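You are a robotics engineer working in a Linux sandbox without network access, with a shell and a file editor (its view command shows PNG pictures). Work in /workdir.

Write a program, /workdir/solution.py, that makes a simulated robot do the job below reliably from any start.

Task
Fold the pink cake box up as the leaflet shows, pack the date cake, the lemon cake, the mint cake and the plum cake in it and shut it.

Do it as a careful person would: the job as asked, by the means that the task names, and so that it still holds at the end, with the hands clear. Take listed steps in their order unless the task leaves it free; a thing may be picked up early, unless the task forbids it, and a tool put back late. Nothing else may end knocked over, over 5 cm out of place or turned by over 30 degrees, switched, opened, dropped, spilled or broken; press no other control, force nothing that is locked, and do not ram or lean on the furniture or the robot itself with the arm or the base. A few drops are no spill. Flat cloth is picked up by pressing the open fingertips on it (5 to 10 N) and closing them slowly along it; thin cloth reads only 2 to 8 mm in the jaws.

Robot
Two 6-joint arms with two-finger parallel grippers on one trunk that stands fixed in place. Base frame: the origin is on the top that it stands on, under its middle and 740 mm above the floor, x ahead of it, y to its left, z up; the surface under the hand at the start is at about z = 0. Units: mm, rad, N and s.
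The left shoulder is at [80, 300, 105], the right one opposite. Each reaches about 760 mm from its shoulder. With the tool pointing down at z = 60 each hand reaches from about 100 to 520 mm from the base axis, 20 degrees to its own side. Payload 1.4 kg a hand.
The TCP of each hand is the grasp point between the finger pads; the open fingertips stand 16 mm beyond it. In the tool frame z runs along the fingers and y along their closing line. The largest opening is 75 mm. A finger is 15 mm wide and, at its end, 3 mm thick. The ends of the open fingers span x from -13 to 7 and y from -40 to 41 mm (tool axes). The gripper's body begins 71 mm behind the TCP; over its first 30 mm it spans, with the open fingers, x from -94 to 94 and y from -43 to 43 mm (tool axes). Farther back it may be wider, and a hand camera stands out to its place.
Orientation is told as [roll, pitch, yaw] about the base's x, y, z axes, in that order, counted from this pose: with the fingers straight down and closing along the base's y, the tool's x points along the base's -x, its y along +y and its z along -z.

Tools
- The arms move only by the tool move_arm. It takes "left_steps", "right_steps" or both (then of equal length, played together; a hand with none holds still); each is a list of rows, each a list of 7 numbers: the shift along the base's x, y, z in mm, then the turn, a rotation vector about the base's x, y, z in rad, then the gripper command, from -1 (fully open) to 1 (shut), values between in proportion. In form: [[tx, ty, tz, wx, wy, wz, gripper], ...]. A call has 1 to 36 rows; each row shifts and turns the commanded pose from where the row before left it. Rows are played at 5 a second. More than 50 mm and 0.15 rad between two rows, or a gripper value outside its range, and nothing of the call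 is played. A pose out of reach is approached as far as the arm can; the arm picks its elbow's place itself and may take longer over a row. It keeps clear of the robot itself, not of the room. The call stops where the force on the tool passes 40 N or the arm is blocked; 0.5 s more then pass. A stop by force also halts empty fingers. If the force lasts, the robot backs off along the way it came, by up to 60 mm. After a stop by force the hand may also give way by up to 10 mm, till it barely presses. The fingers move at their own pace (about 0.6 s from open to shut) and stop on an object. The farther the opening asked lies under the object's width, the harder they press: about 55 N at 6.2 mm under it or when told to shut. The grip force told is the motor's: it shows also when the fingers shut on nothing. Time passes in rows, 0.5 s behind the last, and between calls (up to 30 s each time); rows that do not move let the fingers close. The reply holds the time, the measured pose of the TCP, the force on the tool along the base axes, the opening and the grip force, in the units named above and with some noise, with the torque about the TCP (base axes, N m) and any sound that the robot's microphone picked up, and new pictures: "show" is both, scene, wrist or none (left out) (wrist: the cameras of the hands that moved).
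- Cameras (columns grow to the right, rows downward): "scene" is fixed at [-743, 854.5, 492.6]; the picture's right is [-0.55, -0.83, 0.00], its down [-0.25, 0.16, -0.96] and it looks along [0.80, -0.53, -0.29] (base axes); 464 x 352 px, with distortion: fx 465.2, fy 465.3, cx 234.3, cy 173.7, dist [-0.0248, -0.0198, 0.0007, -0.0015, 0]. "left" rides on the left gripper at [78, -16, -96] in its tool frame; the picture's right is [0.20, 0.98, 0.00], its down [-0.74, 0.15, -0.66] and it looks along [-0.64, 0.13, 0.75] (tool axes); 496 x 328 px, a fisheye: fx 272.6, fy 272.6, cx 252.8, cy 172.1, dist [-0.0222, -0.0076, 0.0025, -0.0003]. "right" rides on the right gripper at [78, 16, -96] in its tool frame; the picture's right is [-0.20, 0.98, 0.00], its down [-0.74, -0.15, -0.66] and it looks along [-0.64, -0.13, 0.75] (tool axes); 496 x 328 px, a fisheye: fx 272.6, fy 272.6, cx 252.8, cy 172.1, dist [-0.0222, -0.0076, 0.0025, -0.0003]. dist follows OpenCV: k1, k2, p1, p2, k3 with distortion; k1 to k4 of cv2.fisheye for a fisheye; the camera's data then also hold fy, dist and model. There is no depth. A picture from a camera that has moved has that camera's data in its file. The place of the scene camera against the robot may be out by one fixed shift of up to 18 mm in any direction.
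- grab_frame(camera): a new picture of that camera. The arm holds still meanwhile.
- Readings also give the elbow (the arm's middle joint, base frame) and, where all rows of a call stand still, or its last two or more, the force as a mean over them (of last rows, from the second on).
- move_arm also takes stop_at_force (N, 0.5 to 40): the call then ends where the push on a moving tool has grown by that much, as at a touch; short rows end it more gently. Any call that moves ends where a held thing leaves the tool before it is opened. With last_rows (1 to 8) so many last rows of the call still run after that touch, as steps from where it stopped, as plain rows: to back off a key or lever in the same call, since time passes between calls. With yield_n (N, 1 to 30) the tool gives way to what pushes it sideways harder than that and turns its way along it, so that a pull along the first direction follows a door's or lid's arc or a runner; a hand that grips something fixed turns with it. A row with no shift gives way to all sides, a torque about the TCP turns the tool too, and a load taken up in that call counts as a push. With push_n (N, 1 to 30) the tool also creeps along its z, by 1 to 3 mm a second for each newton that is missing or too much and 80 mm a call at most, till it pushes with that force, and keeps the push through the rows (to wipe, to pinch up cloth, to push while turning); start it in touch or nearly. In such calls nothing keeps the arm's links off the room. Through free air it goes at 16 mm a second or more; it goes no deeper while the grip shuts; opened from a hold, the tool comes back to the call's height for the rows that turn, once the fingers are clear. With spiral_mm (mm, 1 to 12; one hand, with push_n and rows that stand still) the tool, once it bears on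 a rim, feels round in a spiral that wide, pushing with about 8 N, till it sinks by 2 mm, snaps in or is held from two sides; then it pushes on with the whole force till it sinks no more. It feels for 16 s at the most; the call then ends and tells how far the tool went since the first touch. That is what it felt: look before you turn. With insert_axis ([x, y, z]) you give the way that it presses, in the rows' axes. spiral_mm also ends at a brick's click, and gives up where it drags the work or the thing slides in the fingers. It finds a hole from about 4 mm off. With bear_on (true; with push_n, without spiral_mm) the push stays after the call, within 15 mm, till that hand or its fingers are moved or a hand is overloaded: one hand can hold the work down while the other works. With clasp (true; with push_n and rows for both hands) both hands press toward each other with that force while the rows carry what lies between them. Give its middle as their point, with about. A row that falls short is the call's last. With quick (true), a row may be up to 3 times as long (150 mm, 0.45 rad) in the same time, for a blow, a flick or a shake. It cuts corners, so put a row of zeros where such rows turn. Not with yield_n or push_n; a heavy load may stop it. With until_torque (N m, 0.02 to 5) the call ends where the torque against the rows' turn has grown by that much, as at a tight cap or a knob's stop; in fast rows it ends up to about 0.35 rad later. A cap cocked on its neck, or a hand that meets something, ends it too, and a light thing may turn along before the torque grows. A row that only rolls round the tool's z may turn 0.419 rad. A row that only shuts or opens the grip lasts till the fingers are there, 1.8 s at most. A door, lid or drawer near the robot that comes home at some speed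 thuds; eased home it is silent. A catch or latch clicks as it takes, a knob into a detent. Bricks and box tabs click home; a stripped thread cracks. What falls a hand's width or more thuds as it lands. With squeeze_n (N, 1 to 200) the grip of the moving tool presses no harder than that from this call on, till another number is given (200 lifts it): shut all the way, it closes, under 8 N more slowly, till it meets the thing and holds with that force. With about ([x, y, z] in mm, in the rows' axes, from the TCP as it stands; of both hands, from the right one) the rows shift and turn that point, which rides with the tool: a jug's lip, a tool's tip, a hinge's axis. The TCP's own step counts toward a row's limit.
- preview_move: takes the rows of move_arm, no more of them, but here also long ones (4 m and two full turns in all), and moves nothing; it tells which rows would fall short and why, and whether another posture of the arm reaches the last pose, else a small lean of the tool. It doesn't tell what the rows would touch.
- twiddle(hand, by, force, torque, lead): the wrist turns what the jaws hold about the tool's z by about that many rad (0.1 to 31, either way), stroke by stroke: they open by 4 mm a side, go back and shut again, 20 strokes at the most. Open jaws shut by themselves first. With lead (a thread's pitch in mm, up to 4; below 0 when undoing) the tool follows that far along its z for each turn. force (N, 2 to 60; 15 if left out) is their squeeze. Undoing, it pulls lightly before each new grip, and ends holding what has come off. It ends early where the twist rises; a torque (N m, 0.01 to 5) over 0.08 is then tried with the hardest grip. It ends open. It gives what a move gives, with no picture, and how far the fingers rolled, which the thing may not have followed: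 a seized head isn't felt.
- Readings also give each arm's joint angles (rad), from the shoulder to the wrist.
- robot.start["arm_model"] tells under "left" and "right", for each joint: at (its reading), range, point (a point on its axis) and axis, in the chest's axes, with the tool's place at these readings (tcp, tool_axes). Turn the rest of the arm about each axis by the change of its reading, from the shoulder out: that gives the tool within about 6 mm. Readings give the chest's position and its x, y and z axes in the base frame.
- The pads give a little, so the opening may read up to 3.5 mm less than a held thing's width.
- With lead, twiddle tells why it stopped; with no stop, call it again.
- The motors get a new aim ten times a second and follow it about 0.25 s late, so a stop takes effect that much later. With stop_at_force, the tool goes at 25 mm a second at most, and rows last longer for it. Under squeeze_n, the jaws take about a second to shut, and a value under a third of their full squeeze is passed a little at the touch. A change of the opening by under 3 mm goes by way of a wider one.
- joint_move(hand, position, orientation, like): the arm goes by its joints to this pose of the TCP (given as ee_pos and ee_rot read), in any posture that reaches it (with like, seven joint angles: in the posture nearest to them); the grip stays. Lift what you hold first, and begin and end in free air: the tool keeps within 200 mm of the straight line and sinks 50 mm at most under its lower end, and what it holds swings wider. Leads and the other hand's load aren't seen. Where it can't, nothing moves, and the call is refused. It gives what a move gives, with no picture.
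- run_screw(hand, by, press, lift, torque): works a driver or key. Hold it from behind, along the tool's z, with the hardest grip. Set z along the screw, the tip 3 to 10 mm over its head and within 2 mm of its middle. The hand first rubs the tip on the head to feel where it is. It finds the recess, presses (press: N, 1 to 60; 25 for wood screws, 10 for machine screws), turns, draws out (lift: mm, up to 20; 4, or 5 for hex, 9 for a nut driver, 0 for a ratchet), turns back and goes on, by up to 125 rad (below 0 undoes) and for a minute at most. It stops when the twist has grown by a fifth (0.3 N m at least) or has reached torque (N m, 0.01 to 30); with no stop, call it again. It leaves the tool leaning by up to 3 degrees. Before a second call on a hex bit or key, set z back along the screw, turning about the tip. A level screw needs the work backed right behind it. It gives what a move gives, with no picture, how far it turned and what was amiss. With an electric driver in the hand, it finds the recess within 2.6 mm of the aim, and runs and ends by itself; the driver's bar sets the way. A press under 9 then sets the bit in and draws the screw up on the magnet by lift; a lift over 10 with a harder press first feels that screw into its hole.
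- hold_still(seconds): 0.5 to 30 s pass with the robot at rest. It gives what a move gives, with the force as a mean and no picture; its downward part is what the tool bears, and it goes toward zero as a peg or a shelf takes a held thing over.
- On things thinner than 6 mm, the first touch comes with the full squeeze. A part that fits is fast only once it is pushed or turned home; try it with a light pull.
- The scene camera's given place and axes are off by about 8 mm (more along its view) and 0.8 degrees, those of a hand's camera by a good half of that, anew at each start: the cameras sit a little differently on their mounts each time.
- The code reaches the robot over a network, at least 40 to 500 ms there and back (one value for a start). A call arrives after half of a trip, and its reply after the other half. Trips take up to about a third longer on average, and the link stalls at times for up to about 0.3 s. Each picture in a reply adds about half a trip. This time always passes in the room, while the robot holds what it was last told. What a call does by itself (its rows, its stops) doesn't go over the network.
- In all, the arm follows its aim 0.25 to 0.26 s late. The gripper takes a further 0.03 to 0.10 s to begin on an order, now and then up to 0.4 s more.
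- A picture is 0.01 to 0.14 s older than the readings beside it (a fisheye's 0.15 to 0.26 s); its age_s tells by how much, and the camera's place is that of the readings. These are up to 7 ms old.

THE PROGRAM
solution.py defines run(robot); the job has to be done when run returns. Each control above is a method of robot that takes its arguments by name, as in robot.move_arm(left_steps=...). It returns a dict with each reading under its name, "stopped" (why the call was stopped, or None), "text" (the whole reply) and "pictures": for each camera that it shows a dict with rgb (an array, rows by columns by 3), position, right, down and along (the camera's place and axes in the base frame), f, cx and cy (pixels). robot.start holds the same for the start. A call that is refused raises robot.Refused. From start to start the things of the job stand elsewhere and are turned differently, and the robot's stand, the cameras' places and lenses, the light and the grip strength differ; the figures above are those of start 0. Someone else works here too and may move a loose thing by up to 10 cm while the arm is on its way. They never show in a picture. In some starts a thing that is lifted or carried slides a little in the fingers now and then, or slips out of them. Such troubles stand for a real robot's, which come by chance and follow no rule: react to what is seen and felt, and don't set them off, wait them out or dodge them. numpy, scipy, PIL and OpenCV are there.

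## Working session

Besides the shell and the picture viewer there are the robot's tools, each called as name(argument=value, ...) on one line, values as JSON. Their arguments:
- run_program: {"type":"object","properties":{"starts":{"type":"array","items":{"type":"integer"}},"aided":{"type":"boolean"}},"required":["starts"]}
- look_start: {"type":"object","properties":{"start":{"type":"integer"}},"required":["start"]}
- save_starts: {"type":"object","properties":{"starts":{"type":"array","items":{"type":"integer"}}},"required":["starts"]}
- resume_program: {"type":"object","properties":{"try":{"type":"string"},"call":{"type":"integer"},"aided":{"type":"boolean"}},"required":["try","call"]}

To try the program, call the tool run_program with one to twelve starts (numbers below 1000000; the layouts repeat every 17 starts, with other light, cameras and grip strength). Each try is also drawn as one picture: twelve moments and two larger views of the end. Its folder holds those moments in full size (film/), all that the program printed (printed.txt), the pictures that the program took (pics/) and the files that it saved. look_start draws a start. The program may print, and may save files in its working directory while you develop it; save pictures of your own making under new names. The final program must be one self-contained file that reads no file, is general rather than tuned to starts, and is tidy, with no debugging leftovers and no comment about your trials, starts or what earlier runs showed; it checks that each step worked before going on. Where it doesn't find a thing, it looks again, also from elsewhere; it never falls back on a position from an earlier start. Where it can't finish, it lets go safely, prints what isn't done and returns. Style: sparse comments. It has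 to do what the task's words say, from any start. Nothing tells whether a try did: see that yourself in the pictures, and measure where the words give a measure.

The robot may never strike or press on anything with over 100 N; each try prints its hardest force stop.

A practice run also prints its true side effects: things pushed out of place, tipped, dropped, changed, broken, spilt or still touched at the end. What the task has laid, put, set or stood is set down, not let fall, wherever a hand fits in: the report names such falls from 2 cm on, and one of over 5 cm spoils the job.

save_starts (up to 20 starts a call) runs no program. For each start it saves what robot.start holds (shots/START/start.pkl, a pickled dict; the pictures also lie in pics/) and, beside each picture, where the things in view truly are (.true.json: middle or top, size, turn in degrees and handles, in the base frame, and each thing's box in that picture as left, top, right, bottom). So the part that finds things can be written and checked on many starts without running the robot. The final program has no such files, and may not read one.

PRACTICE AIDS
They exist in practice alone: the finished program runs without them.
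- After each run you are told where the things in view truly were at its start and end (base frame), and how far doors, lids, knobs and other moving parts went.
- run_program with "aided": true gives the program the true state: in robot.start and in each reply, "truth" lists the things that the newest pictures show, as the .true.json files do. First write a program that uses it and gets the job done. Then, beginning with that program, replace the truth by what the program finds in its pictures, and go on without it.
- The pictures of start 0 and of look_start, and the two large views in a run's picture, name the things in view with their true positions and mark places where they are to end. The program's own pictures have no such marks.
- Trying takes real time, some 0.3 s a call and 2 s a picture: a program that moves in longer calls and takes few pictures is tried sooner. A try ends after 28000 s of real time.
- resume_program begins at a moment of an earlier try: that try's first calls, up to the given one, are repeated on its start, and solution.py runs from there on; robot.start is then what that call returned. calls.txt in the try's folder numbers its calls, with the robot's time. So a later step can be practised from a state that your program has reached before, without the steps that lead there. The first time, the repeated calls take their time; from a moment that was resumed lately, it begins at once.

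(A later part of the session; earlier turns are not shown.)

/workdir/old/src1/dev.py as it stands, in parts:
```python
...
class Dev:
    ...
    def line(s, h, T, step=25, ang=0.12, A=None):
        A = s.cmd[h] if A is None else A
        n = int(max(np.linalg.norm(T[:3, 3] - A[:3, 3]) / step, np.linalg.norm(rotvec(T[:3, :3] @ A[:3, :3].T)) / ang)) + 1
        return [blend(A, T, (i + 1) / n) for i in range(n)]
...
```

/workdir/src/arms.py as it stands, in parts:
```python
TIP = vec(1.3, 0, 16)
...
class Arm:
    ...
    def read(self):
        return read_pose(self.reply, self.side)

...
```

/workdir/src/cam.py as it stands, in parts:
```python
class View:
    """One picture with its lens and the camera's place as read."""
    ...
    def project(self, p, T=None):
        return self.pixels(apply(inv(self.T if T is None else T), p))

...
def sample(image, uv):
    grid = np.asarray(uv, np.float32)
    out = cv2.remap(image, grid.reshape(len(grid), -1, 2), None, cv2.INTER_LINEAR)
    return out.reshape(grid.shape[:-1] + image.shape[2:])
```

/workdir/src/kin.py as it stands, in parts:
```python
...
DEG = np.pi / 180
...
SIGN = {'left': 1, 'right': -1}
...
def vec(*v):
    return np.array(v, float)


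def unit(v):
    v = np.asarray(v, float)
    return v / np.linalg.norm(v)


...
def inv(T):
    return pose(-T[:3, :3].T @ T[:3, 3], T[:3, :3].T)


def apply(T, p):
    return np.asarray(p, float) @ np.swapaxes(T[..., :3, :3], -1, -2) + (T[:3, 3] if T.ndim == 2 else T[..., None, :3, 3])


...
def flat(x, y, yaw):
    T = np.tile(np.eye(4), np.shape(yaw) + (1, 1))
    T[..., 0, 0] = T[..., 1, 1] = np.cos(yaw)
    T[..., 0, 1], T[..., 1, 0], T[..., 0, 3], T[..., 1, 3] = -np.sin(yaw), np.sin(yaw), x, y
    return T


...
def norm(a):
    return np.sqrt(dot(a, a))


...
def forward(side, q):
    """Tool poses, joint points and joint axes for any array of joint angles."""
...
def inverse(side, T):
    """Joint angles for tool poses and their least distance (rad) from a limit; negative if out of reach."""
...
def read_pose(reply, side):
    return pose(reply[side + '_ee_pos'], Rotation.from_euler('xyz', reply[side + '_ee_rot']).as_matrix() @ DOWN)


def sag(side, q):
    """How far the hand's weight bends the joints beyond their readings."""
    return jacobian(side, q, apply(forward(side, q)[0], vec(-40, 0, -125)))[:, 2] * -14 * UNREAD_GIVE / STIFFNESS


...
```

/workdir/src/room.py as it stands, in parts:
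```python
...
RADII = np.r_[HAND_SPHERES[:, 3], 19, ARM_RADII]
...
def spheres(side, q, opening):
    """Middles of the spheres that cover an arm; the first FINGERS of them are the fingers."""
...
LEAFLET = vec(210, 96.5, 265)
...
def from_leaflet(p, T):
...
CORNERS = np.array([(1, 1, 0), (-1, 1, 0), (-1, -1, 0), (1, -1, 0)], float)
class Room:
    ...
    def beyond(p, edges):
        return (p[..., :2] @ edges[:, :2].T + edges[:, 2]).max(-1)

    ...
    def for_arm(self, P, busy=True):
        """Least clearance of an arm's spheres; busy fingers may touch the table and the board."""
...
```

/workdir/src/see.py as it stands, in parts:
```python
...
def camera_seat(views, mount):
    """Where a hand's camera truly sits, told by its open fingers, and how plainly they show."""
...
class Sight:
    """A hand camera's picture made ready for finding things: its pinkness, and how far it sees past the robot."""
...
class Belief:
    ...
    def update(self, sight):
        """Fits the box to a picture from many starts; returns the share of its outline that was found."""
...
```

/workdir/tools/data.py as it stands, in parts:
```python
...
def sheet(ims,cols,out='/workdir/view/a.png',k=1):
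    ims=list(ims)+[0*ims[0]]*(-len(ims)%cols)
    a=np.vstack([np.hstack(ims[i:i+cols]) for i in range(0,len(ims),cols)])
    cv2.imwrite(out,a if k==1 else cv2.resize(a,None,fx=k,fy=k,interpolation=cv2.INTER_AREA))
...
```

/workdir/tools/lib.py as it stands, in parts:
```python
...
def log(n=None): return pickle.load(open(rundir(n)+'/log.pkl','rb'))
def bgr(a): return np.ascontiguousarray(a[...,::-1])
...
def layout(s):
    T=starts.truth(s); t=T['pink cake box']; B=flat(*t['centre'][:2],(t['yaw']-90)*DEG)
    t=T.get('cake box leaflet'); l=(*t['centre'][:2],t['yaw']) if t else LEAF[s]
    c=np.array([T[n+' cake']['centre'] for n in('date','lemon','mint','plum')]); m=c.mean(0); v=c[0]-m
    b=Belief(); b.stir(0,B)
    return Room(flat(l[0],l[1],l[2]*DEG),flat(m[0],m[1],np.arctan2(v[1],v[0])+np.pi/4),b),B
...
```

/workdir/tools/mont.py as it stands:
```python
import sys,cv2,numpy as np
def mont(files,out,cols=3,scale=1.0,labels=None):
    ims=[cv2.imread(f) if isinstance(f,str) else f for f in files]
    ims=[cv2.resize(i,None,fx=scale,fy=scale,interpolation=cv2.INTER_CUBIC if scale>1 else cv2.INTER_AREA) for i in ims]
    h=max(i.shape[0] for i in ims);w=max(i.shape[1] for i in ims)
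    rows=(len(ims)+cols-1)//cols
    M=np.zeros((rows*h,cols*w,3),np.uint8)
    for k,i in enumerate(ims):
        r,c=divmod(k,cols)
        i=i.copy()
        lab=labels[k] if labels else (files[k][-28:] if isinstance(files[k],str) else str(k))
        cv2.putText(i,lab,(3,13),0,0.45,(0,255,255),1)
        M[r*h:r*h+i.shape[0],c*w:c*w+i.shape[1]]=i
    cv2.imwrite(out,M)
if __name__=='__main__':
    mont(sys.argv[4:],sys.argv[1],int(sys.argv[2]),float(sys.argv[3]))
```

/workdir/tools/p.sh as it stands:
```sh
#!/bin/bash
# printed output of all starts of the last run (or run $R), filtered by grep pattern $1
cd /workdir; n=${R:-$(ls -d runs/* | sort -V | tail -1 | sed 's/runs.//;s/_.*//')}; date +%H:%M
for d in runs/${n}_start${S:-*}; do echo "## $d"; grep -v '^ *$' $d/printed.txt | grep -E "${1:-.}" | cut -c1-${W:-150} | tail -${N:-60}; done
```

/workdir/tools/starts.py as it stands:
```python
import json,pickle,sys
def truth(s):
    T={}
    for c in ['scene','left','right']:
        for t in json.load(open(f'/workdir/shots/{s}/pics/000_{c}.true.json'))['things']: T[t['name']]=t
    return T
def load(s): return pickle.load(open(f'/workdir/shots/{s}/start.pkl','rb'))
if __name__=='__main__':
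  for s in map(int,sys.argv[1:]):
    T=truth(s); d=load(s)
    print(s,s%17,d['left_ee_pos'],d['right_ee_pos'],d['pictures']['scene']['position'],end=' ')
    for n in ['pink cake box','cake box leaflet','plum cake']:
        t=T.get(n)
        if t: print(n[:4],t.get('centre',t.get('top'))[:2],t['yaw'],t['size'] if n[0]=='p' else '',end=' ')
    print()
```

View /workdir/runs/109_start19/film.png

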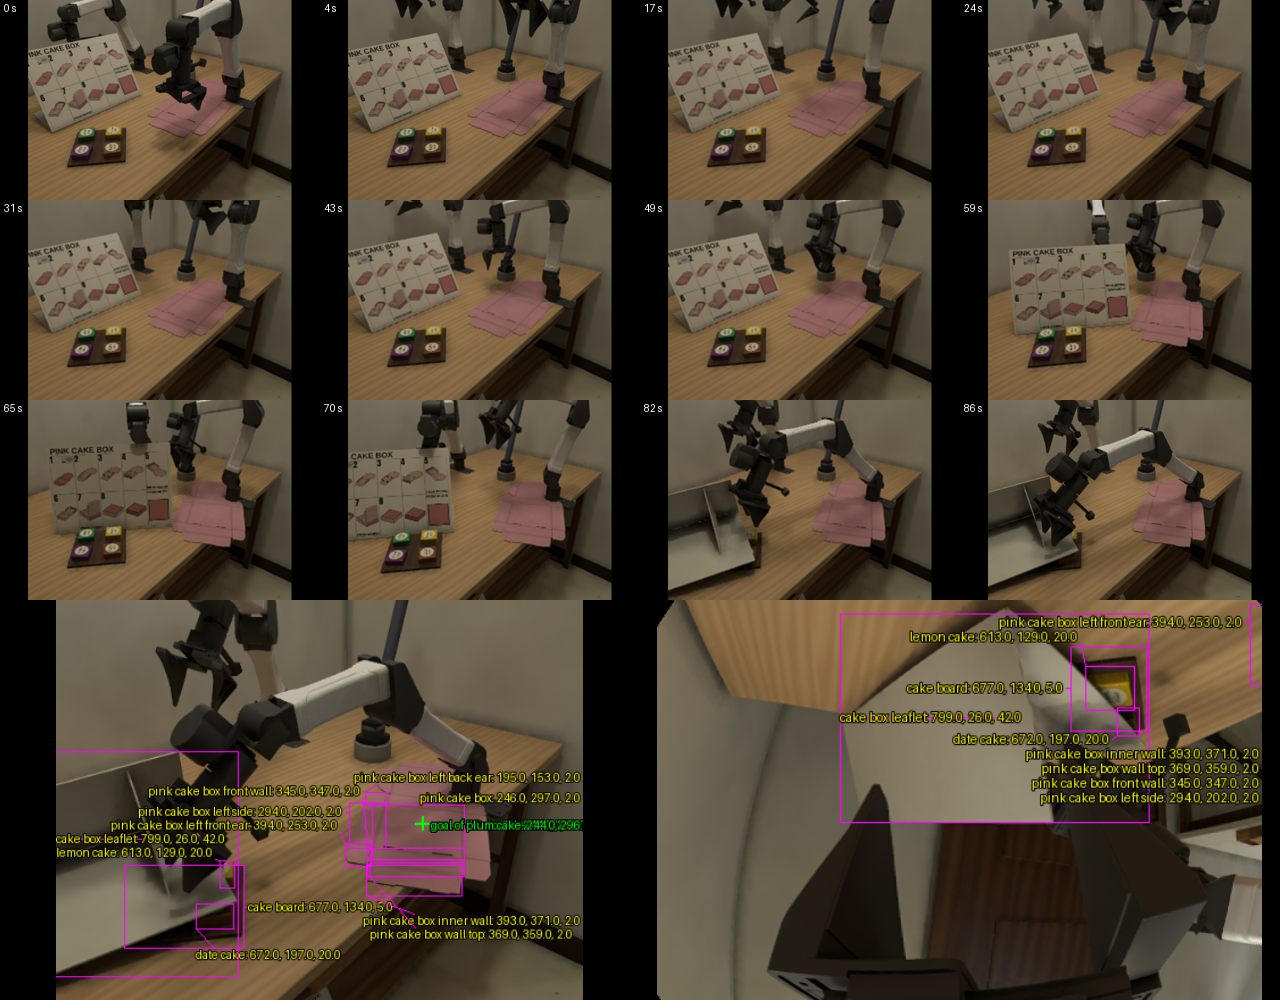

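```bash
cd /workdir && N=8 tools/p.sh; head -20 runs/109_start19/calls.txt | cut -c1-120
```

```text
05:29
## runs/109_start11
    d.mark('end', True)
    ~~~~~~^^^^^^^^^^^^^
  File "solution.py", line 1835, in mark
    s.spy.marks[tag] = pickle.dumps(dict(n=s.spy.n, known=dict(s.known), things=dict(s.spy.things), B=s.spy.B, holding=s.holding and s.holding.side, b
                       ~~~~~~~~~~~~^^^^^^^^^^^^^^^^^^^^^^^^^^^^^^^^^^^^^^^^^^^^^^^^^^^^^^^^^^^^^^^^^^^^^^^^^^^^^^^^^^^^^^^^^^^^^^^^^^^^^^^^^^^^^^^^^^^
                            arms={h: {k: v for k, v in a.__dict__.items() if k not in ('robot', 'other', 'belief', 'view', 'rest')} for h, a in s.arms
                            ^^^^^^^^^^^^^^^^^^^^^^^^^^^^^^^^^^^^^^^^^^^^^^^^^^^^^^^^^^^^^^^^^^^^^^^^^^^^^^^^^^^^^^^^^^^^^^^^^^^^^^^^^^^^^^^^^^^^^^^^^^
AttributeError: Can't get local object 'main.<locals>.<lambda>'
## runs/109_start12
    d.mark('end', True)
    ~~~~~~^^^^^^^^^^^^^
  File "solution.py", line 1835, in mark
    s.spy.marks[tag] = pickle.dumps(dict(n=s.spy.n, known=dict(s.known), things=dict(s.spy.things), B=s.spy.B, holding=s.holding and s.holding.side, b
                       ~~~~~~~~~~~~^^^^^^^^^^^^^^^^^^^^^^^^^^^^^^^^^^^^^^^^^^^^^^^^^^^^^^^^^^^^^^^^^^^^^^^^^^^^^^^^^^^^^^^^^^^^^^^^^^^^^^^^^^^^^^^^^^^
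                            arms={h: {k: v for k, v in a.__dict__.items() if k not in ('robot', 'other', 'belief', 'view', 'rest')} for h, a in s.arms
                            ^^^^^^^^^^^^^^^^^^^^^^^^^^^^^^^^^^^^^^^^^^^^^^^^^^^^^^^^^^^^^^^^^^^^^^^^^^^^^^^^^^^^^^^^^^^^^^^^^^^^^^^^^^^^^^^^^^^^^^^^^^
AttributeError: Can't get local object 'main.<locals>.<lambda>'
## runs/109_start13
    d.mark('end', True)
    ~~~~~~^^^^^^^^^^^^^
  File "solution.py", line 1835, in mark
    s.spy.marks[tag] = pickle.dumps(dict(n=s.spy.n, known=dict(s.known), things=dict(s.spy.things), B=s.spy.B, holding=s.holding and s.holding.side, b
                       ~~~~~~~~~~~~^^^^^^^^^^^^^^^^^^^^^^^^^^^^^^^^^^^^^^^^^^^^^^^^^^^^^^^^^^^^^^^^^^^^^^^^^^^^^^^^^^^^^^^^^^^^^^^^^^^^^^^^^^^^^^^^^^^
                            arms={h: {k: v for k, v in a.__dict__.items() if k not in ('robot', 'other', 'belief', 'view', 'rest')} for h, a in s.arms
                            ^^^^^^^^^^^^^^^^^^^^^^^^^^^^^^^^^^^^^^^^^^^^^^^^^^^^^^^^^^^^^^^^^^^^^^^^^^^^^^^^^^^^^^^^^^^^^^^^^^^^^^^^^^^^^^^^^^^^^^^^^^
AttributeError: Can't get local object 'main.<locals>.<lambda>'
## runs/109_start14
    d.mark('end', True)
    ~~~~~~^^^^^^^^^^^^^
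  File "solution.py", line 1835, in mark
    s.spy.marks[tag] = pickle.dumps(dict(n=s.spy.n, known=dict(s.known), things=dict(s.spy.things), B=s.spy.B, holding=s.holding and s.holding.side, b
                       ~~~~~~~~~~~~^^^^^^^^^^^^^^^^^^^^^^^^^^^^^^^^^^^^^^^^^^^^^^^^^^^^^^^^^^^^^^^^^^^^^^^^^^^^^^^^^^^^^^^^^^^^^^^^^^^^^^^^^^^^^^^^^^^
                            arms={h: {k: v for k, v in a.__dict__.items() if k not in ('robot', 'other', 'belief', 'view', 'rest')} for h, a in s.arms
                            ^^^^^^^^^^^^^^^^^^^^^^^^^^^^^^^^^^^^^^^^^^^^^^^^^^^^^^^^^^^^^^^^^^^^^^^^^^^^^^^^^^^^^^^^^^^^^^^^^^^^^^^^^^^^^^^^^^^^^^^^^^
AttributeError: Can't get local object 'main.<locals>.<lambda>'
## runs/109_start15
    d.mark('end', True)
    ~~~~~~^^^^^^^^^^^^^
  File "solution.py", line 1835, in mark
    s.spy.marks[tag] = pickle.dumps(dict(n=s.spy.n, known=dict(s.known), things=dict(s.spy.things), B=s.spy.B, holding=s.holding and s.holding.side, b
                       ~~~~~~~~~~~~^^^^^^^^^^^^^^^^^^^^^^^^^^^^^^^^^^^^^^^^^^^^^^^^^^^^^^^^^^^^^^^^^^^^^^^^^^^^^^^^^^^^^^^^^^^^^^^^^^^^^^^^^^^^^^^^^^^
                            arms={h: {k: v for k, v in a.__dict__.items() if k not in ('robot', 'other', 'belief', 'view', 'rest')} for h, a in s.arms
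                            ^^^^^^^^^^^^^^^^^^^^^^^^^^^^^^^^^^^^^^^^^^^^^^^^^^^^^^^^^^^^^^^^^^^^^^^^^^^^^^^^^^^^^^^^^^^^^^^^^^^^^^^^^^^^^^^^^^^^^^^^^^
AttributeError: Can't get local object 'main.<locals>.<lambda>'
## runs/109_start16
    d.mark('end', True)
    ~~~~~~^^^^^^^^^^^^^
  File "solution.py", line 1835, in mark
    s.spy.marks[tag] = pickle.dumps(dict(n=s.spy.n, known=dict(s.known), things=dict(s.spy.things), B=s.spy.B, holding=s.holding and s.holding.side, b
                       ~~~~~~~~~~~~^^^^^^^^^^^^^^^^^^^^^^^^^^^^^^^^^^^^^^^^^^^^^^^^^^^^^^^^^^^^^^^^^^^^^^^^^^^^^^^^^^^^^^^^^^^^^^^^^^^^^^^^^^^^^^^^^^^
                            arms={h: {k: v for k, v in a.__dict__.items() if k not in ('robot', 'other', 'belief', 'view', 'rest')} for h, a in s.arms
                            ^^^^^^^^^^^^^^^^^^^^^^^^^^^^^^^^^^^^^^^^^^^^^^^^^^^^^^^^^^^^^^^^^^^^^^^^^^^^^^^^^^^^^^^^^^^^^^^^^^^^^^^^^^^^^^^^^^^^^^^^^^
AttributeError: Can't get local object 'main.<locals>.<lambda>'
## runs/109_start17
    d.mark('end', True)
    ~~~~~~^^^^^^^^^^^^^
  File "solution.py", line 1835, in mark
    s.spy.marks[tag] = pickle.dumps(dict(n=s.spy.n, known=dict(s.known), things=dict(s.spy.things), B=s.spy.B, holding=s.holding and s.holding.side, b
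                       ~~~~~~~~~~~~^^^^^^^^^^^^^^^^^^^^^^^^^^^^^^^^^^^^^^^^^^^^^^^^^^^^^^^^^^^^^^^^^^^^^^^^^^^^^^^^^^^^^^^^^^^^^^^^^^^^^^^^^^^^^^^^^^^
                            arms={h: {k: v for k, v in a.__dict__.items() if k not in ('robot', 'other', 'belief', 'view', 'rest')} for h, a in s.arms
                            ^^^^^^^^^^^^^^^^^^^^^^^^^^^^^^^^^^^^^^^^^^^^^^^^^^^^^^^^^^^^^^^^^^^^^^^^^^^^^^^^^^^^^^^^^^^^^^^^^^^^^^^^^^^^^^^^^^^^^^^^^^
AttributeError: Can't get local object 'main.<locals>.<lambda>'
## runs/109_start19
    d.mark('end', True)
    ~~~~~~^^^^^^^^^^^^^
  File "solution.py", line 1835, in mark
    s.spy.marks[tag] = pickle.dumps(dict(n=s.spy.n, known=dict(s.known), things=dict(s.spy.things), B=s.spy.B, holding=s.holding and s.holding.side, b
                       ~~~~~~~~~~~~^^^^^^^^^^^^^^^^^^^^^^^^^^^^^^^^^^^^^^^^^^^^^^^^^^^^^^^^^^^^^^^^^^^^^^^^^^^^^^^^^^^^^^^^^^^^^^^^^^^^^^^^^^^^^^^^^^^
                            arms={h: {k: v for k, v in a.__dict__.items() if k not in ('robot', 'other', 'belief', 'view', 'rest')} for h, a in s.arms
                            ^^^^^^^^^^^^^^^^^^^^^^^^^^^^^^^^^^^^^^^^^^^^^^^^^^^^^^^^^^^^^^^^^^^^^^^^^^^^^^^^^^^^^^^^^^^^^^^^^^^^^^^^^^^^^^^^^^^^^^^^^^
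AttributeError: Can't get local object 'main.<locals>.<lambda>'
## runs/109_start20
    d.mark('end', True)
    ~~~~~~^^^^^^^^^^^^^
  File "solution.py", line 1835, in mark
    s.spy.marks[tag] = pickle.dumps(dict(n=s.spy.n, known=dict(s.known), things=dict(s.spy.things), B=s.spy.B, holding=s.holding and s.holding.side, b
                       ~~~~~~~~~~~~^^^^^^^^^^^^^^^^^^^^^^^^^^^^^^^^^^^^^^^^^^^^^^^^^^^^^^^^^^^^^^^^^^^^^^^^^^^^^^^^^^^^^^^^^^^^^^^^^^^^^^^^^^^^^^^^^^^
                            arms={h: {k: v for k, v in a.__dict__.items() if k not in ('robot', 'other', 'belief', 'view', 'rest')} for h, a in s.arms
                            ^^^^^^^^^^^^^^^^^^^^^^^^^^^^^^^^^^^^^^^^^^^^^^^^^^^^^^^^^^^^^^^^^^^^^^^^^^^^^^^^^^^^^^^^^^^^^^^^^^^^^^^^^^^^^^^^^^^^^^^^^^
AttributeError: Can't get local object 'main.<locals>.<lambda>'
## runs/109_start21
    d.mark('end', True)
    ~~~~~~^^^^^^^^^^^^^
  File "solution.py", line 1835, in mark
    s.spy.marks[tag] = pickle.dumps(dict(n=s.spy.n, known=dict(s.known), things=dict(s.spy.things), B=s.spy.B, holding=s.holding and s.holding.side, b
                       ~~~~~~~~~~~~^^^^^^^^^^^^^^^^^^^^^^^^^^^^^^^^^^^^^^^^^^^^^^^^^^^^^^^^^^^^^^^^^^^^^^^^^^^^^^^^^^^^^^^^^^^^^^^^^^^^^^^^^^^^^^^^^^^
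                            arms={h: {k: v for k, v in a.__dict__.items() if k not in ('robot', 'other', 'belief', 'view', 'rest')} for h, a in s.arms
                            ^^^^^^^^^^^^^^^^^^^^^^^^^^^^^^^^^^^^^^^^^^^^^^^^^^^^^^^^^^^^^^^^^^^^^^^^^^^^^^^^^^^^^^^^^^^^^^^^^^^^^^^^^^^^^^^^^^^^^^^^^^
AttributeError: Can't get local object 'main.<locals>.<lambda>'
1 1.9 s move_arm
2 3.8 s move_arm
3 3.9 s grab_frame
4 7.0 s move_arm
5 7.7 s grab_frame
6 11.0 s move_arm
7 11.6 s grab_frame
8 13.6 s move_arm
9 14.2 s grab_frame
10 17.3 s move_arm
11 18.0 s grab_frame
12 20.1 s move_arm
13 20.7 s grab_frame
14 24.1 s move_arm
15 24.7 s grab_frame
16 28.0 s move_arm
17 28.7 s grab_frame
18 30.7 s move_arm
19 31.3 s grab_frame
20 34.6 s move_arm
```

```bash
cd /workdir && cat > /tmp/a.py <<'E'
exec(open('/workdir/tools/lib.py').read())
for s in (19,20,21,11,12,14,16,17,15):
  L=log((109,s)); last=None; hist=[]
  for r in L:
    if r['call']=='move_arm': hist.append((r['n'],r['time'],np.round(r['left_ee_pos']),np.round(r['right_ee_pos']),vec(*r['right_joint angles']),r['stopped'] or '', 'REF' if 'would meet' in r['text'] else ''))
    for t in r.get('truth',[]) if r.get('pictures') else []:
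      if t['name']=='cake box leaflet':
        c=vec(*t['centre'])
        if last is not None and norm(c-last)>2:
          print('start',s,'moved by',r['n'],'seen at',seen,last,c)
          for h in hist[-4:]: print('   ',*h)
          L=None;break
        last=c; seen=r['n']
    if L is None: break
E
python3 /tmp/a.py
```

```text
start 19 moved by 31 seen at 23 [ 503. -147.  133.] [509.   2. 133.]
    24 40.0 [423. 262. 142.] [ 402. -340.  383.] [ 0.01 -0.02  0.    0.96  1.49  1.57 -1.75]  
    26 43.2 [170.  71. 126.] [ 402. -340.  383.] [ 0.01 -0.02  0.    0.96  1.49  1.57 -1.75]  
    28 48.1 [154.  88. 134.] [ 402. -341.  383.] [ 0.01 -0.02  0.    0.96  1.49  1.57 -1.75]  
    30 54.2 [154.  88. 134.] [320.   2. 200.] [0.63 0.42 0.   1.11 1.35 1.12 0.47]  
start 20 moved by 31 seen at 23 [ 311. -592.  133.] [ 518. -436.  133.]
    24 39.8 [323.  45. 138.] [ 105. -647.  374.] [-1.32  0.    0.    0.98  1.48  1.56 -1.75]  
    26 42.1 [260.  11. 143.] [ 105. -647.  374.] [-1.32  0.    0.    0.98  1.48  1.56 -1.75]  
    28 46.2 [248.  10. 153.] [ 105. -648.  374.] [-1.32  0.    0.    0.97  1.48  1.56 -1.75]  
    30 52.1 [248.  10. 153.] [ 450. -435.  272.] [-0.29  0.1   0.    1.27  1.06  1.47 -0.85]  
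start 21 moved by 39 seen at 23 [ 605. -155.  133.] [ 578. -126.  133.]
    32 64.3 [132. 162. 123.] [200. -40.  70.] [ 0.78  0.13  0.    1.99  0.9   0.92 -0.44]  
    34 69.7 [132. 162. 122.] [112.  49. 124.] [ 1.67 -0.16  0.    2.19  0.36  2.03 -0.33]  
    36 73.4 [330.  61. 270.] [111.  50. 125.] [ 1.67 -0.16  0.    2.19  0.36  2.03 -0.33]  
    38 78.5 [330.  60. 270.] [ 330. -135.  198.] [ 0.75 -0.23  0.    1.86  0.87  2.    0.13]  
start 11 moved by 31 seen at 23 [ 533. -152.  133.] [548.  67. 133.]
    24 39.8 [435. 284. 144.] [ 410. -342.  383.] [ 0.01 -0.    0.    0.96  1.46  1.58 -1.75]  
    26 43.0 [174. 176.  98.] [ 410. -342.  383.] [ 0.01 -0.    0.    0.96  1.46  1.58 -1.75]  
    28 46.9 [201. 219. 124.] [ 410. -342.  383.] [ 0.01 -0.    0.    0.96  1.46  1.58 -1.75]  
    30 52.0 [201. 219. 124.] [450.  36. 276.] [ 0.62  0.45  0.    0.88  0.96  1.12 -0.68]  
start 12 moved by 38 seen at 23 [ 559. -163.  133.] [ 433. -110.  133.]
    31 64.0 [249. 319. 120.] [380.  30. 218.] [ 0.78  0.22  0.    1.36  0.8   1.44 -0.3 ]  
    33 66.8 [249. 319. 120.] [225.  64.  45.] [1.14 0.49 0.   1.51 0.93 1.62 0.21]  
    35 69.5 [249. 319. 120.] [278.  67. 169.] [0.89 0.32 0.   1.35 0.98 1.24 0.16]  
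    37 73.0 [407. 127. 214.] [279.  67. 170.] [0.89 0.32 0.   1.34 0.99 1.24 0.16]  
start 14 moved by 40 seen at 23 [ 602. -153.  133.] [597.  18. 133.]
    33 59.0 [325. 124. 147.] [265. -52. 106.] [ 0.67  0.18  0.    1.74  1.06  1.04 -0.47]  
    35 63.0 [325. 124. 147.] [230.  -4. 106.] [0.77 0.32 0.   1.62 1.26 1.23 1.28]  
    37 65.8 [325.  98. 235.] [230.  -4. 106.] [0.77 0.32 0.   1.62 1.26 1.23 1.28]  
    39 68.7 [325.  98. 235.] [366. -80. 236.] [0.67 0.12 0.   1.3  1.27 1.92 1.17]  
start 16 moved by 44 seen at 23 [ 597. -164.  133.] [ 598. -161.  133.]
    37 68.5 [316. 112. 219.] [232.  14. 157.] [ 1.04  0.07  0.    1.65  1.07  1.26 -1.19]  
    39 71.9 [317. 112. 220.] [ 335. -119.  244.] [ 0.96  0.04  0.    1.51  1.23  2.25 -0.59]  
    41 74.6 [452. 254. 146.] [ 335. -120.  244.] [ 0.96  0.04  0.    1.51  1.24  2.25 -0.59]  
    43 77.0 [452. 254. 146.] [437. -57. 204.] [ 0.77  0.31  0.    1.31  0.9   2.04 -0.35]  
```

```bash
cd /workdir && cat > /tmp/a.py <<'E'
exec(open('/workdir/tools/lib.py').read())
for s,lay in ((19,2),(20,20),(11,11),(21,4),(12,12),(14,14)):
  L=[r for r in log((109,s)) if r['call']=='move_arm']; room,B=layout(lay)
  print('start',s)
  for a,b in zip(L,L[1:]):
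    for side in SIGN:
      qa,qb=(inverse(side,read_pose(r,side))[0] for r in (a,b))
      if norm(qa-qb)>0.05 and b['n']<41:
        P=spheres(side,np.linspace(qa,qb,41),75); d=(from_leaflet(P,room.leaflet)-RADII)
        if d.min()<30: print('  ',b['n'],side,round(b['time']-a['time'],1),d.min(1)[::4].round(), d.min().round())
E
python3 /tmp/a.py; grep -v '^ *$' runs/109_start19/printed.txt | head -5 | cut -c1-200;  grep -v '^ *$' runs/109_start12/printed.txt | head -5 | cut -c1-200
```

```text
start 19
   2 right 1.9 [18. 23. 27. 31. 36. 42. 51. 56. 63. 74. 88.] 18.0
   30 right 6.1 [136. 103.  73.  33.  -8. -11.  -1.  -7.  30.  49.  68.] -11.0
   38 right 3.3 [60. 57. 54. 51. 46. 43. 39. 37. 35. 33. 20.] 20.0
start 20
   30 right 5.9 [105.  85.  69.  42.  18.  40.  60.  50.  64.  92. 116.] 18.0
start 11
   2 right 1.9 [-4.  0.  4.  7. 11. 14. 20. 25. 33. 45. 62.] -4.0
   30 right 5.1 [102.  87.  68.  42.  28.  52.  45.  25.  41.  69.  98.] 25.0
start 21
   2 right 2.1 [16. 20. 25. 29. 34. 40. 49. 53. 59. 71. 86.] 16.0
   30 right 6.5 [143. 110.  74.  37.  -5.   8.  30. -14.  -1.  24.  52.] -18.0
start 12
   2 right 2.0 [10. 14. 19. 24. 29. 36. 46. 51. 58. 70. 84.] 10.0
   30 right 6.1 [130. 100.  72.  34.  -3.  20.  34.  13.  31.  53.  72.] -3.0
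start 14
   2 right 1.9 [-23. -18. -14. -10.  -7.  -3.   3.  10.  25.  44.  67.] -23.0
   30 right 6.9 [117.  87.  58.  29.  23.  37.  26.  40.  54.  73.  95.] 21.0
   #0 truth box (257,213,5)
seat [ 1.1  2.3 13.2] 0.74
   #34 the right forearm leant on something, up to 6 N
seat [ 0.6  1.5 15.2] 0.66
   #36 the right forearm leant on something, up to 6 N
   #0 truth box (307,170,-37)
seat [-5.1  4.  23.2] 0.73
   #30 stopped in row 11 (right hand): the force on the tool passed its limit at 40 N (the readings are from after the stop)
the right arm was stopped in row 11 (right hand): the force on the tool passed its limit at 40 N (the readings are from after the stop); the commanded pose is now the measured one
seat [ 1.3 -2.4 22.1] 0.68
```

```bash
cd /workdir && cat > /tmp/a.py <<'E'
exec(open('/workdir/tools/lib.py').read()); exec(open('/workdir/tools/data.py').read())
for s,lay in ((19,2),(20,20),(11,11),(21,4),(12,12),(14,14),(16,16),(17,0)):
  LL=log((109,s)); L=[r for r in LL if r['call']=='move_arm']; room,B=layout(lay)
  off=[r['keep']['offsets'] for r in LL if 'keep' in r and r['keep']['side']=='right'][-1]
  a,b=[r for r in L if r['n'] in(28,30)]
  qa,qb=(inverse('right',read_pose(r,'right'))[0] for r in (a,b))
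  q=np.linspace(qa,qb,41); q=q+sag('right',qa)+off
  d=(from_leaflet(spheres('right',q,75),room.leaflet)-RADII); print(s,off/DEG,d.min(1)[::4].round(), forward('right',q[20])[0][:3,3]-forward('right',(qa+qb)/2)[0][:3,3])
L=log((109,21))
sheet([bgr(r['keep']['view']['rgb']) for r in L if 'keep' in r][:10],4,k=0.8)
E
python3 /tmp/a.py
```

```text
19 [0. 0. 0. 0. 0. 0.] [133. 101.  71.  32. -10. -11.  -4.  -8.  28.  47.  65.] [-2.41 -0.7  -4.01]
20 [-2.82 -1.17  0.17 -2.39 -0.59  0.36] [115.  95.  77.  56.  27.  29.  65.  48.  55.  82. 111.] [-12.38 -11.7    6.93]
11 [0. 0. 0. 0. 0. 0.] [99. 83. 65. 37. 24. 50. 41. 22. 39. 67. 96.] [-1.33 -0.33 -5.77]
21 [ 3.52 -0.65 -0.12 -2.63 -0.27 -0.19] [134.  99.  62.  21.   7.  29.  13.  -2.  21.  46.  74.] [-3.79 26.83  5.73]
12 [0. 0. 0. 0. 0. 0.] [128.  98.  69.  32.  -5.  16.  31.   9.  28.  50.  69.] [-1.85 -0.73 -5.  ]
14 [-4.04 -2.47  2.08 -0.44  1.32  3.78] [135. 107.  77.  46.  18.  25.  20.  13.  30.  47.  63.] [ -7.7  -29.92  -1.77]
16 [-0.5   0.56 -1.19 -1.04  1.71 -1.83] [148. 133. 118. 104.  89.  75.  62.  50.  34.  18.   4.] [ 6.11 -7.51  2.99]
17 [ 1.55  0.57 -1.11 -1.04  0.75 -0.69] [91. 76. 36. -2. 14. 27. 28. 46. 64. 58. 53.] [ 1.91 10.18  0.47]
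```

View /workdir/view/a.png

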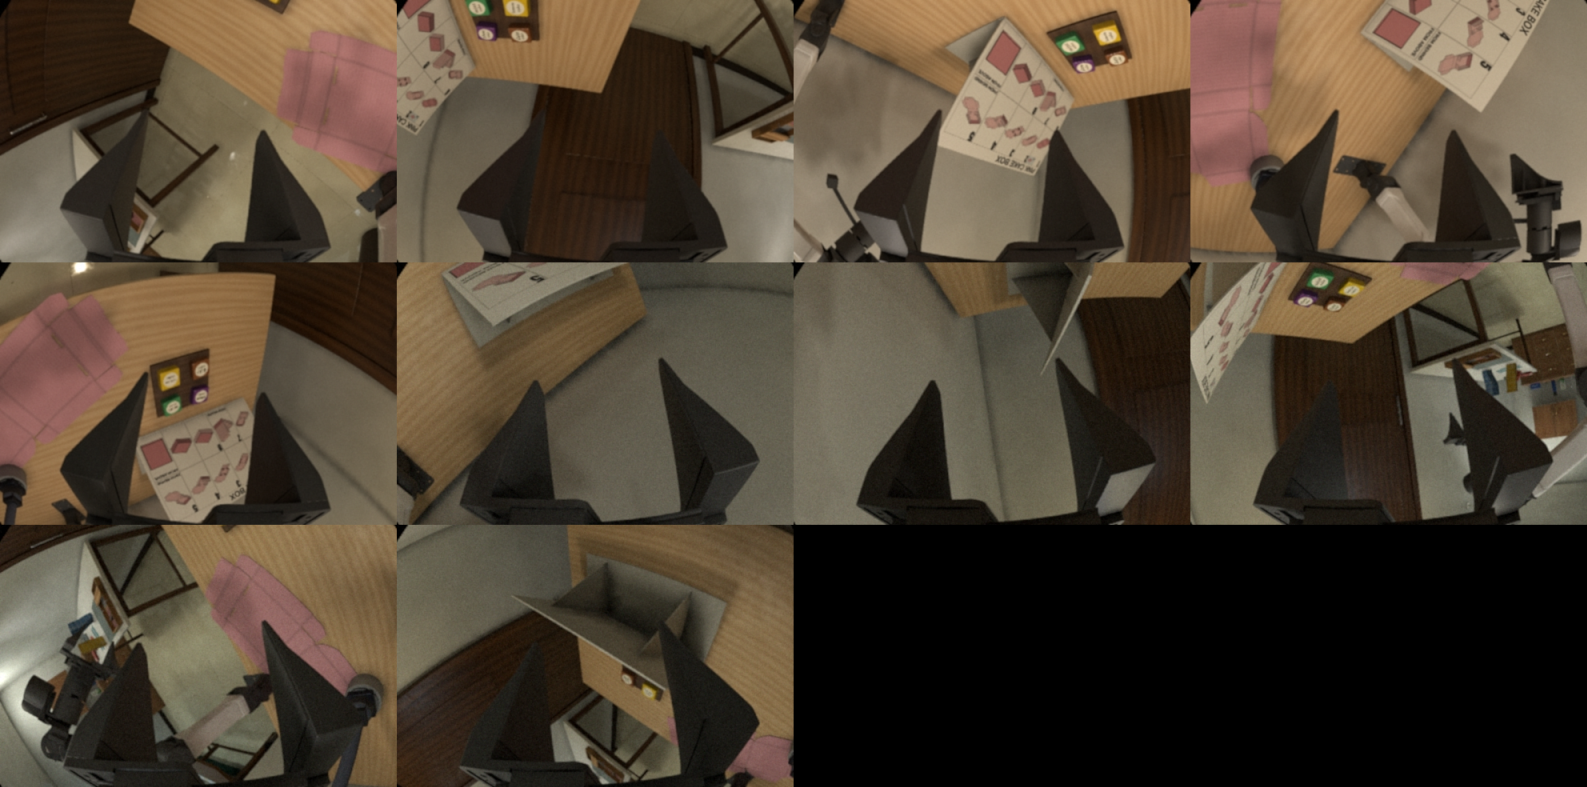

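```bash
cd /workdir && cat > tools/kept.py <<'E'
exec(open('/workdir/tools/lib.py').read()); exec(open('/workdir/tools/data.py').read())
def kept(n):
    """kept views of a run; .C = calibrated camera pose, .C0 = as read"""
    K=[r['keep']|{'n':r['n']} for r in log(n) if 'keep' in r]; out=[]
    for k in K:
        last=[x for x in K if x['side']==k['side']][-1]
        v=View.__new__(View); v.__dict__.update(k['view'])
        s=Sight(v,k['side'],k['q'],last['seat'],75,np.array([[0,0,-500.,1]])); s.range=np.minimum(s.range,k['range'])
        s.C=forward(s.side,s.q+last['offsets'])[0]@last['seat']; s.C0=forward(s.side,s.q)[0]@last['seat']; s.tag=k['tag']; s.things=k['things']; s.n=k['n']; s.mount=k['mount']; out.append(s)
    return out
def place(t): return flat(*t['centre'][:2],t['yaw']*DEG)
def draw(im,s,C,pts,col=(0,255,0),k=1):
    for a,b in zip(pts,np.roll(pts,1,0)):
        uv=s.view.project(np.linspace(a,b,12),C)
        uv=uv[uv[:,0]>-5000]
        if len(uv): cv2.polylines(im,[np.round(((uv+.5)*k-.5)*8).astype(np.int32)],False,col,1,cv2.LINE_AA,3)
def bright(s,k=1):
    im=bgr(s.view.rgb).astype(float); im=np.clip(im*150/np.percentile(im.max(-1),70),0,255).astype(np.uint8)
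    return im if k==1 else cv2.resize(im,None,fx=k,fy=k,interpolation=cv2.INTER_CUBIC)
E
cat > /tmp/a.py <<'E'
exec(open('/workdir/tools/kept.py').read())
ims=[]
for st,idx in ((21,(2,3,6,9)),(13,(5,10,11)),(15,(2,6,9)),(16,(6,10))):
  K=kept((109,st))
  for i in idx:
    s=K[i]; im=bright(s); T=place(K[9].things['cake box leaflet'])
    draw(im,s,s.C,apply(T,[(210,-96.5,0),(-210,-96.5,0),(-210,48,265),(210,48,265)])); draw(im,s,s.C,apply(T,CORNERS*LEAFLET),(0,0,255)); ims.append(im)
sheet(ims,4,k=0.85)
E
python3 /tmp/a.py
```

```text
(no output)
```

View /workdir/view/a.png

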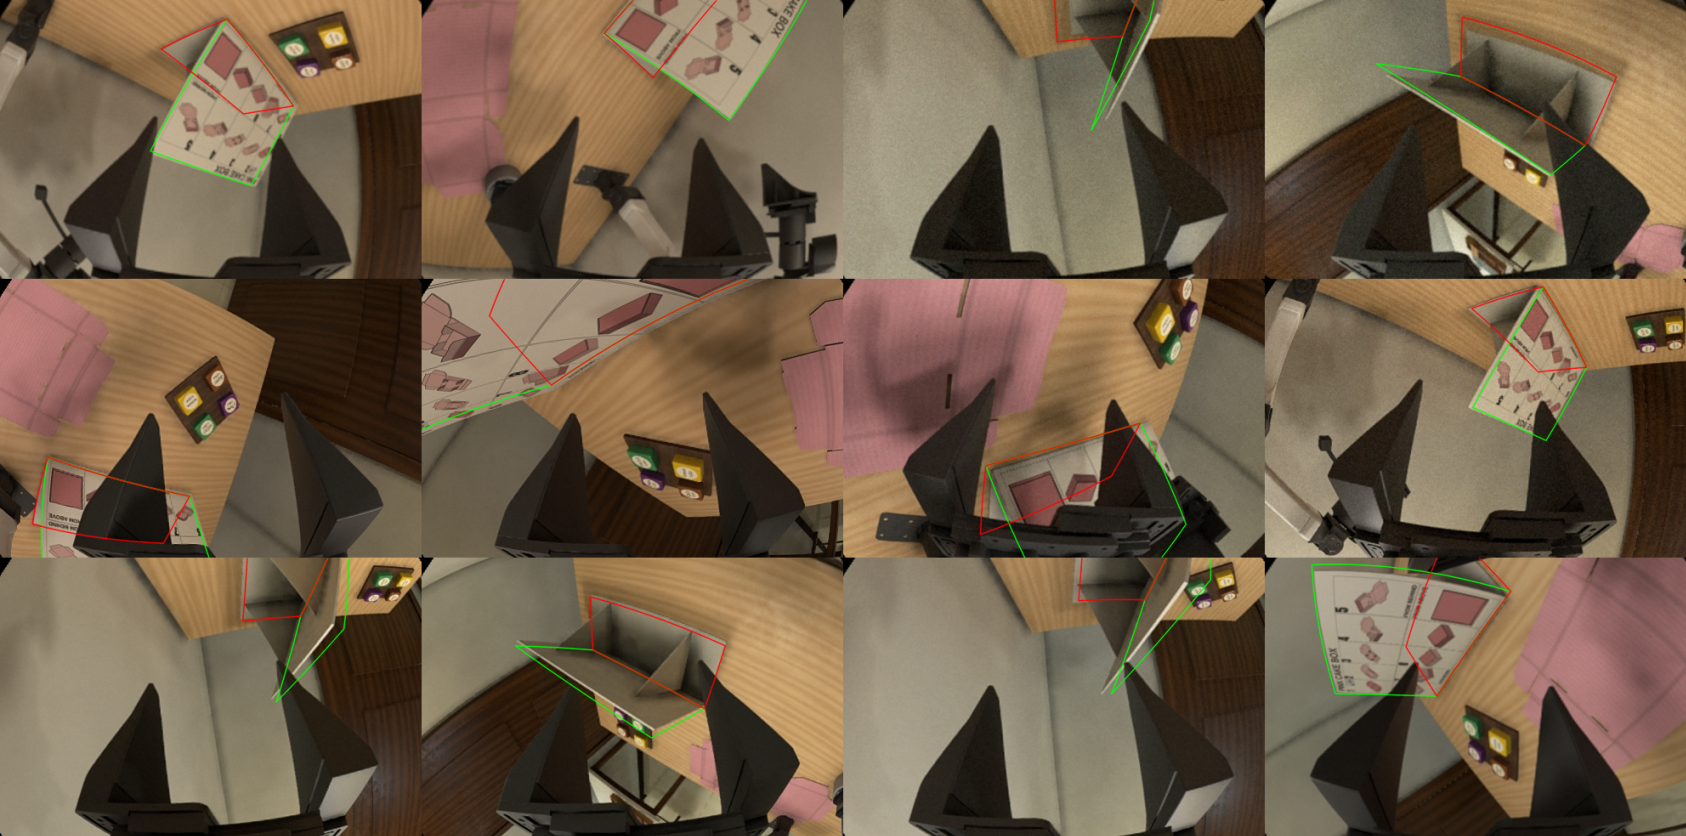

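```bash
cd /workdir && cat > /tmp/a.py <<'E'
exec(open('/workdir/tools/kept.py').read())
L=log((109,12)); room,B=layout(12)
for r in L:
    if r['n'] in (28,30,31):
        q=inverse('right',read_pose(r,'right'))[0]; d=from_leaflet(spheres('right',q,75),room.leaflet)-RADII
        print(r['n'],r['time'],r['right_ee_pos'],q,r['right_ft_force'],d.argmin(),d.min())
        if r['n']==30: print(r['text'][:700])
L=log((109,11)); room,B=layout(11)
qa,qb=(inverse('right',read_pose(r,'right'))[0] for r in L if r['n'] in(28,30))
cl=lambda q: room.for_arm(spheres('right',q,75),busy=False)
print('ends',cl(np.array([qa,qb])), (55-room.beyond(spheres('right',qa,75),room.air)-RADII).min())
E
python3 /tmp/a.py
```

```text
28 55.5 [401.7, -340.2, 376.9] [ 0.01 -0.02  0.99  1.48  1.57 -1.76] [1.1, 0.9, 2.2] 5 129.74072424755136
30 61.6 [346.2, 44.4, 204.0] [ 0.82  0.37  1.12  1.21  1.18 -1.24] [-0.1, 0.6, 1.8] 19 72.11359591346422
time: 61.6
left_ee_pos: [248.6, 319.1, 119.6]
left_ee_rot: [-0.201, -0.023, -0.23]
left_ft_force: [0.2, -0.1, -0.4]
left_moment: [-0.04, 0.0, -0.02]
left_opening: 74.9
left_grip_force: 0.0
left_joint angles: [-0.176, -0.108, 0.0, 1.96, 1.349, 1.379, -0.415]
left_elbow: [51.9, 298.0, 367.0]
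right_ee_pos: [346.2, 44.4, 204.0]
right_ee_rot: [-0.337, -0.48, 2.232]
right_ft_force: [-0.1, 0.6, 1.8]
right_moment: [-0.02, -0.11, 0.01]
right_opening: 74.9
right_grip_force: 0.0
right_joint angles: [0.824, 0.374, 0.0, 1.115, 1.21, 1.185, -1.237]
right_elbow: [139.0, -215.1, 351.0]
right joints allow a turn about the tool's z of: [3.491, -0.698]
chest position: [-0.0, 0.1, 105.0]
chest axes: [[1.0, 0.0,
31 64.0 [379.8, 30.1, 217.9] [ 0.78  0.22  1.36  0.8   1.44 -0.3 ] [0.2, 3.8, 14.6] 19 74.02123695378322
ends [-79.81  90.2 ] -79.80879303903049
```

```bash
cd /workdir && cat > /tmp/a.py <<'E'
exec(open('/workdir/tools/kept.py').read())
ims=[]
u,v=np.meshgrid(np.arange(-230,230.),np.arange(320,-20,-1.))
up=unit((0,144.5,265))
P=u[...,None]*X+v[...,None]*up+(0,-96.5,0)
for st,i in ((21,2),(16,10),(21,4),(13,11)):
  K=kept((109,st)); s=K[i]; T=place(K[9].things['cake box leaflet'])
  ims.append(sample(bright(s),s.view.project(apply(T,P),s.C)))
d=starts.load(14); w=View(d['pictures']['scene']); T=place(starts.truth(14)['cake box leaflet']); ims.append(sample(bgr(w.rgb),w.project(apply(T,P))))
d=starts.load(11); w=View(d['pictures']['scene']); T=place(starts.truth(11)['cake box leaflet']); ims.append(sample(bgr(w.rgb),w.project(apply(T,P))))
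for im in ims:
  for x in range(30,460,100): cv2.line(im,(x,0),(x,340),(255,0,0),1)
  for y in range(20,340,100): cv2.line(im,(0,y),(460,y),(255,0,0),1)
sheet(ims,3,k=1)
E
python3 /tmp/a.py
```

```text
(no output)
```

View /workdir/view/a.png

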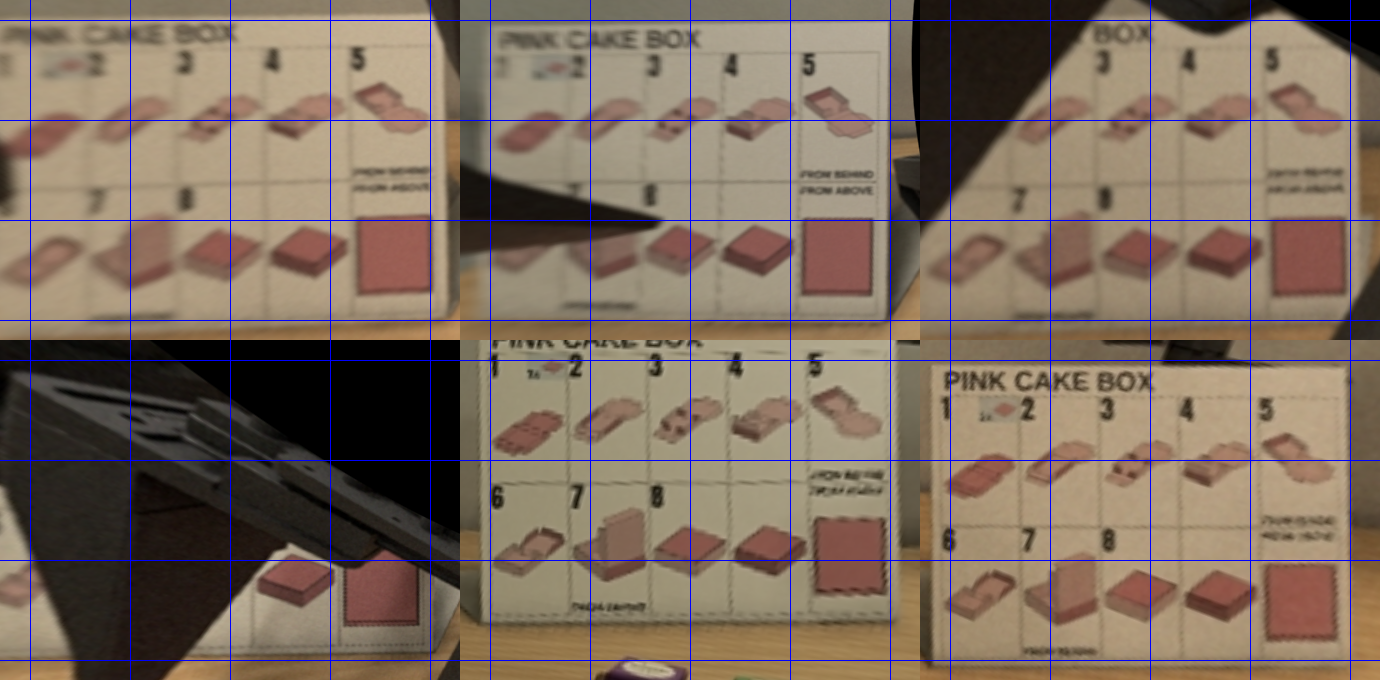

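```bash
cd /workdir && cat > /tmp/a.py <<'E'
exec(open('/workdir/tools/kept.py').read())
np.set_printoptions(precision=1)
for st in (17,19,20,21,11,12,13,14,15,16):
  K=kept((109,st)); L=log((109,st))
  for side in SIGN:
    H=[s for s in K if s.side==side and s.tag=='high']; m=H[0].mount
    low=[View(r['pictures'][side]) for r in L if r['call']=='grab_frame' and side in r['pictures'] and 'keep' not in r]
    o=[]
    for views in low,[s.view for s in H],low+[s.view for s in H]:
        seat,pl=camera_seat(views,m); o+=[apply(m@inv(seat),TIP),round(pl,2)]
    print(st,side[0],*o)
E
time python3 /tmp/a.py
```

```text
17 l [ 1.2 -1.1 18.2] 0.76 [ 1.3 -1.2 17.9] 0.65 [ 1.3 -1.1 17.9] 0.71
17 r [ 0.4  3.3 16.7] 0.76 [ 0.3  3.4 16.4] 0.7 [ 0.3  3.4 16.5] 0.74
19 l [ 1.1  2.3 13.2] 0.74 [ 1.   2.3 13.1] 0.71 [ 1.   2.4 13.2] 0.73
19 r [ 0.6  1.5 15.2] 0.66 [ 0.7  1.7 14.8] 0.63 [ 0.8  1.5 14.5] 0.66
20 l [-4.5 -0.8 15.9] 0.8 [-4.7 -0.6 15.9] 0.7 [-4.4 -0.6 15.7] 0.76
20 r [-2.1 -2.3 20.8] 0.55 [-1.8 -2.2 20.1] 0.62 [-1.9 -2.3 20.6] 0.61
21 l [-7.3  4.  14.7] 0.75 [-7.4  4.  15. ] 0.66 [-7.4  3.9 14.9] 0.7
21 r [ 5.7  0.1 12.2] 0.63 [ 5.6  0.2 12.4] 0.63 [ 5.7  0.2 12.1] 0.64
11 l [-0.  -1.2 14.5] 0.78 [-0.1 -1.2 14.6] 0.75 [-0.  -1.2 14.6] 0.77
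11 r [-2.9 -4.9 22.8] 0.53 [-2.3 -4.9 21.8] 0.6 [-2.5 -4.9 22.1] 0.58
12 l [-5.1  4.  23.2] 0.73 [-5.1  3.9 23.2] 0.63 [-5.1  3.9 23.2] 0.68
12 r [ 1.3 -2.4 22.1] 0.68 [ 1.3 -2.1 21.4] 0.67 [ 1.4 -2.1 21.4] 0.69
13 l [-3.3 -2.9 26. ] 0.79 [-3.3 -3.  26. ] 0.7 [-3.3 -2.9 26.2] 0.74
13 r [-0.3  1.  10.1] 0.74 [-0.3  1.2  9.9] 0.74 [-0.2  1.1  9.8] 0.74
14 l [-1.6 -0.5 15.1] 0.74 [-1.7 -0.5 15.1] 0.7 [-1.7 -0.6 15.2] 0.72
14 r [ 2.9  3.9 16.1] 0.72 [ 3.   3.8 15.6] 0.66 [ 2.9  3.9 15.8] 0.7
15 l [-0.9  2.2 22.8] 0.79 [-0.9  2.2 22.8] 0.75 [-0.8  2.2 22.7] 0.77
15 r [ 2.6  0.1 16.9] 0.72 [ 2.7  0.1 16.7] 0.69 [ 2.7  0.1 16.8] 0.72
16 l [5.  0.5 9.1] 0.72 [5.1 0.5 8.8] 0.71 [5.1 0.5 8.8] 0.73
16 r [5.  0.8 9.5] 0.77 [5.2 0.9 9. ] 0.66 [5.1 0.9 9. ] 0.71
real	0m7.125s
user	0m7.175s
sys	0m0.481s
```

```bash
cd /workdir && cat > /tmp/b.py <<'E'
exec(open('/workdir/tools/kept.py').read())
ims=[]
for st in (17,21,12,13,14,15,16):
  K=kept((109,st))
  for s in [s for s in K if s.tag=='board'][:1]+[s for s in K if s.tag in('date','plum')]:
    im=bright(s)
    for n in 'date','lemon','mint','plum':
        draw(im,s,s.C,apply(place(s.things[n+' cake']),CORNERS*26+31*Z))
    ims.append(im[:230])
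sheet(ims,3,k=0.9)
E
python3 /tmp/b.py
```

```text
(no output)
```

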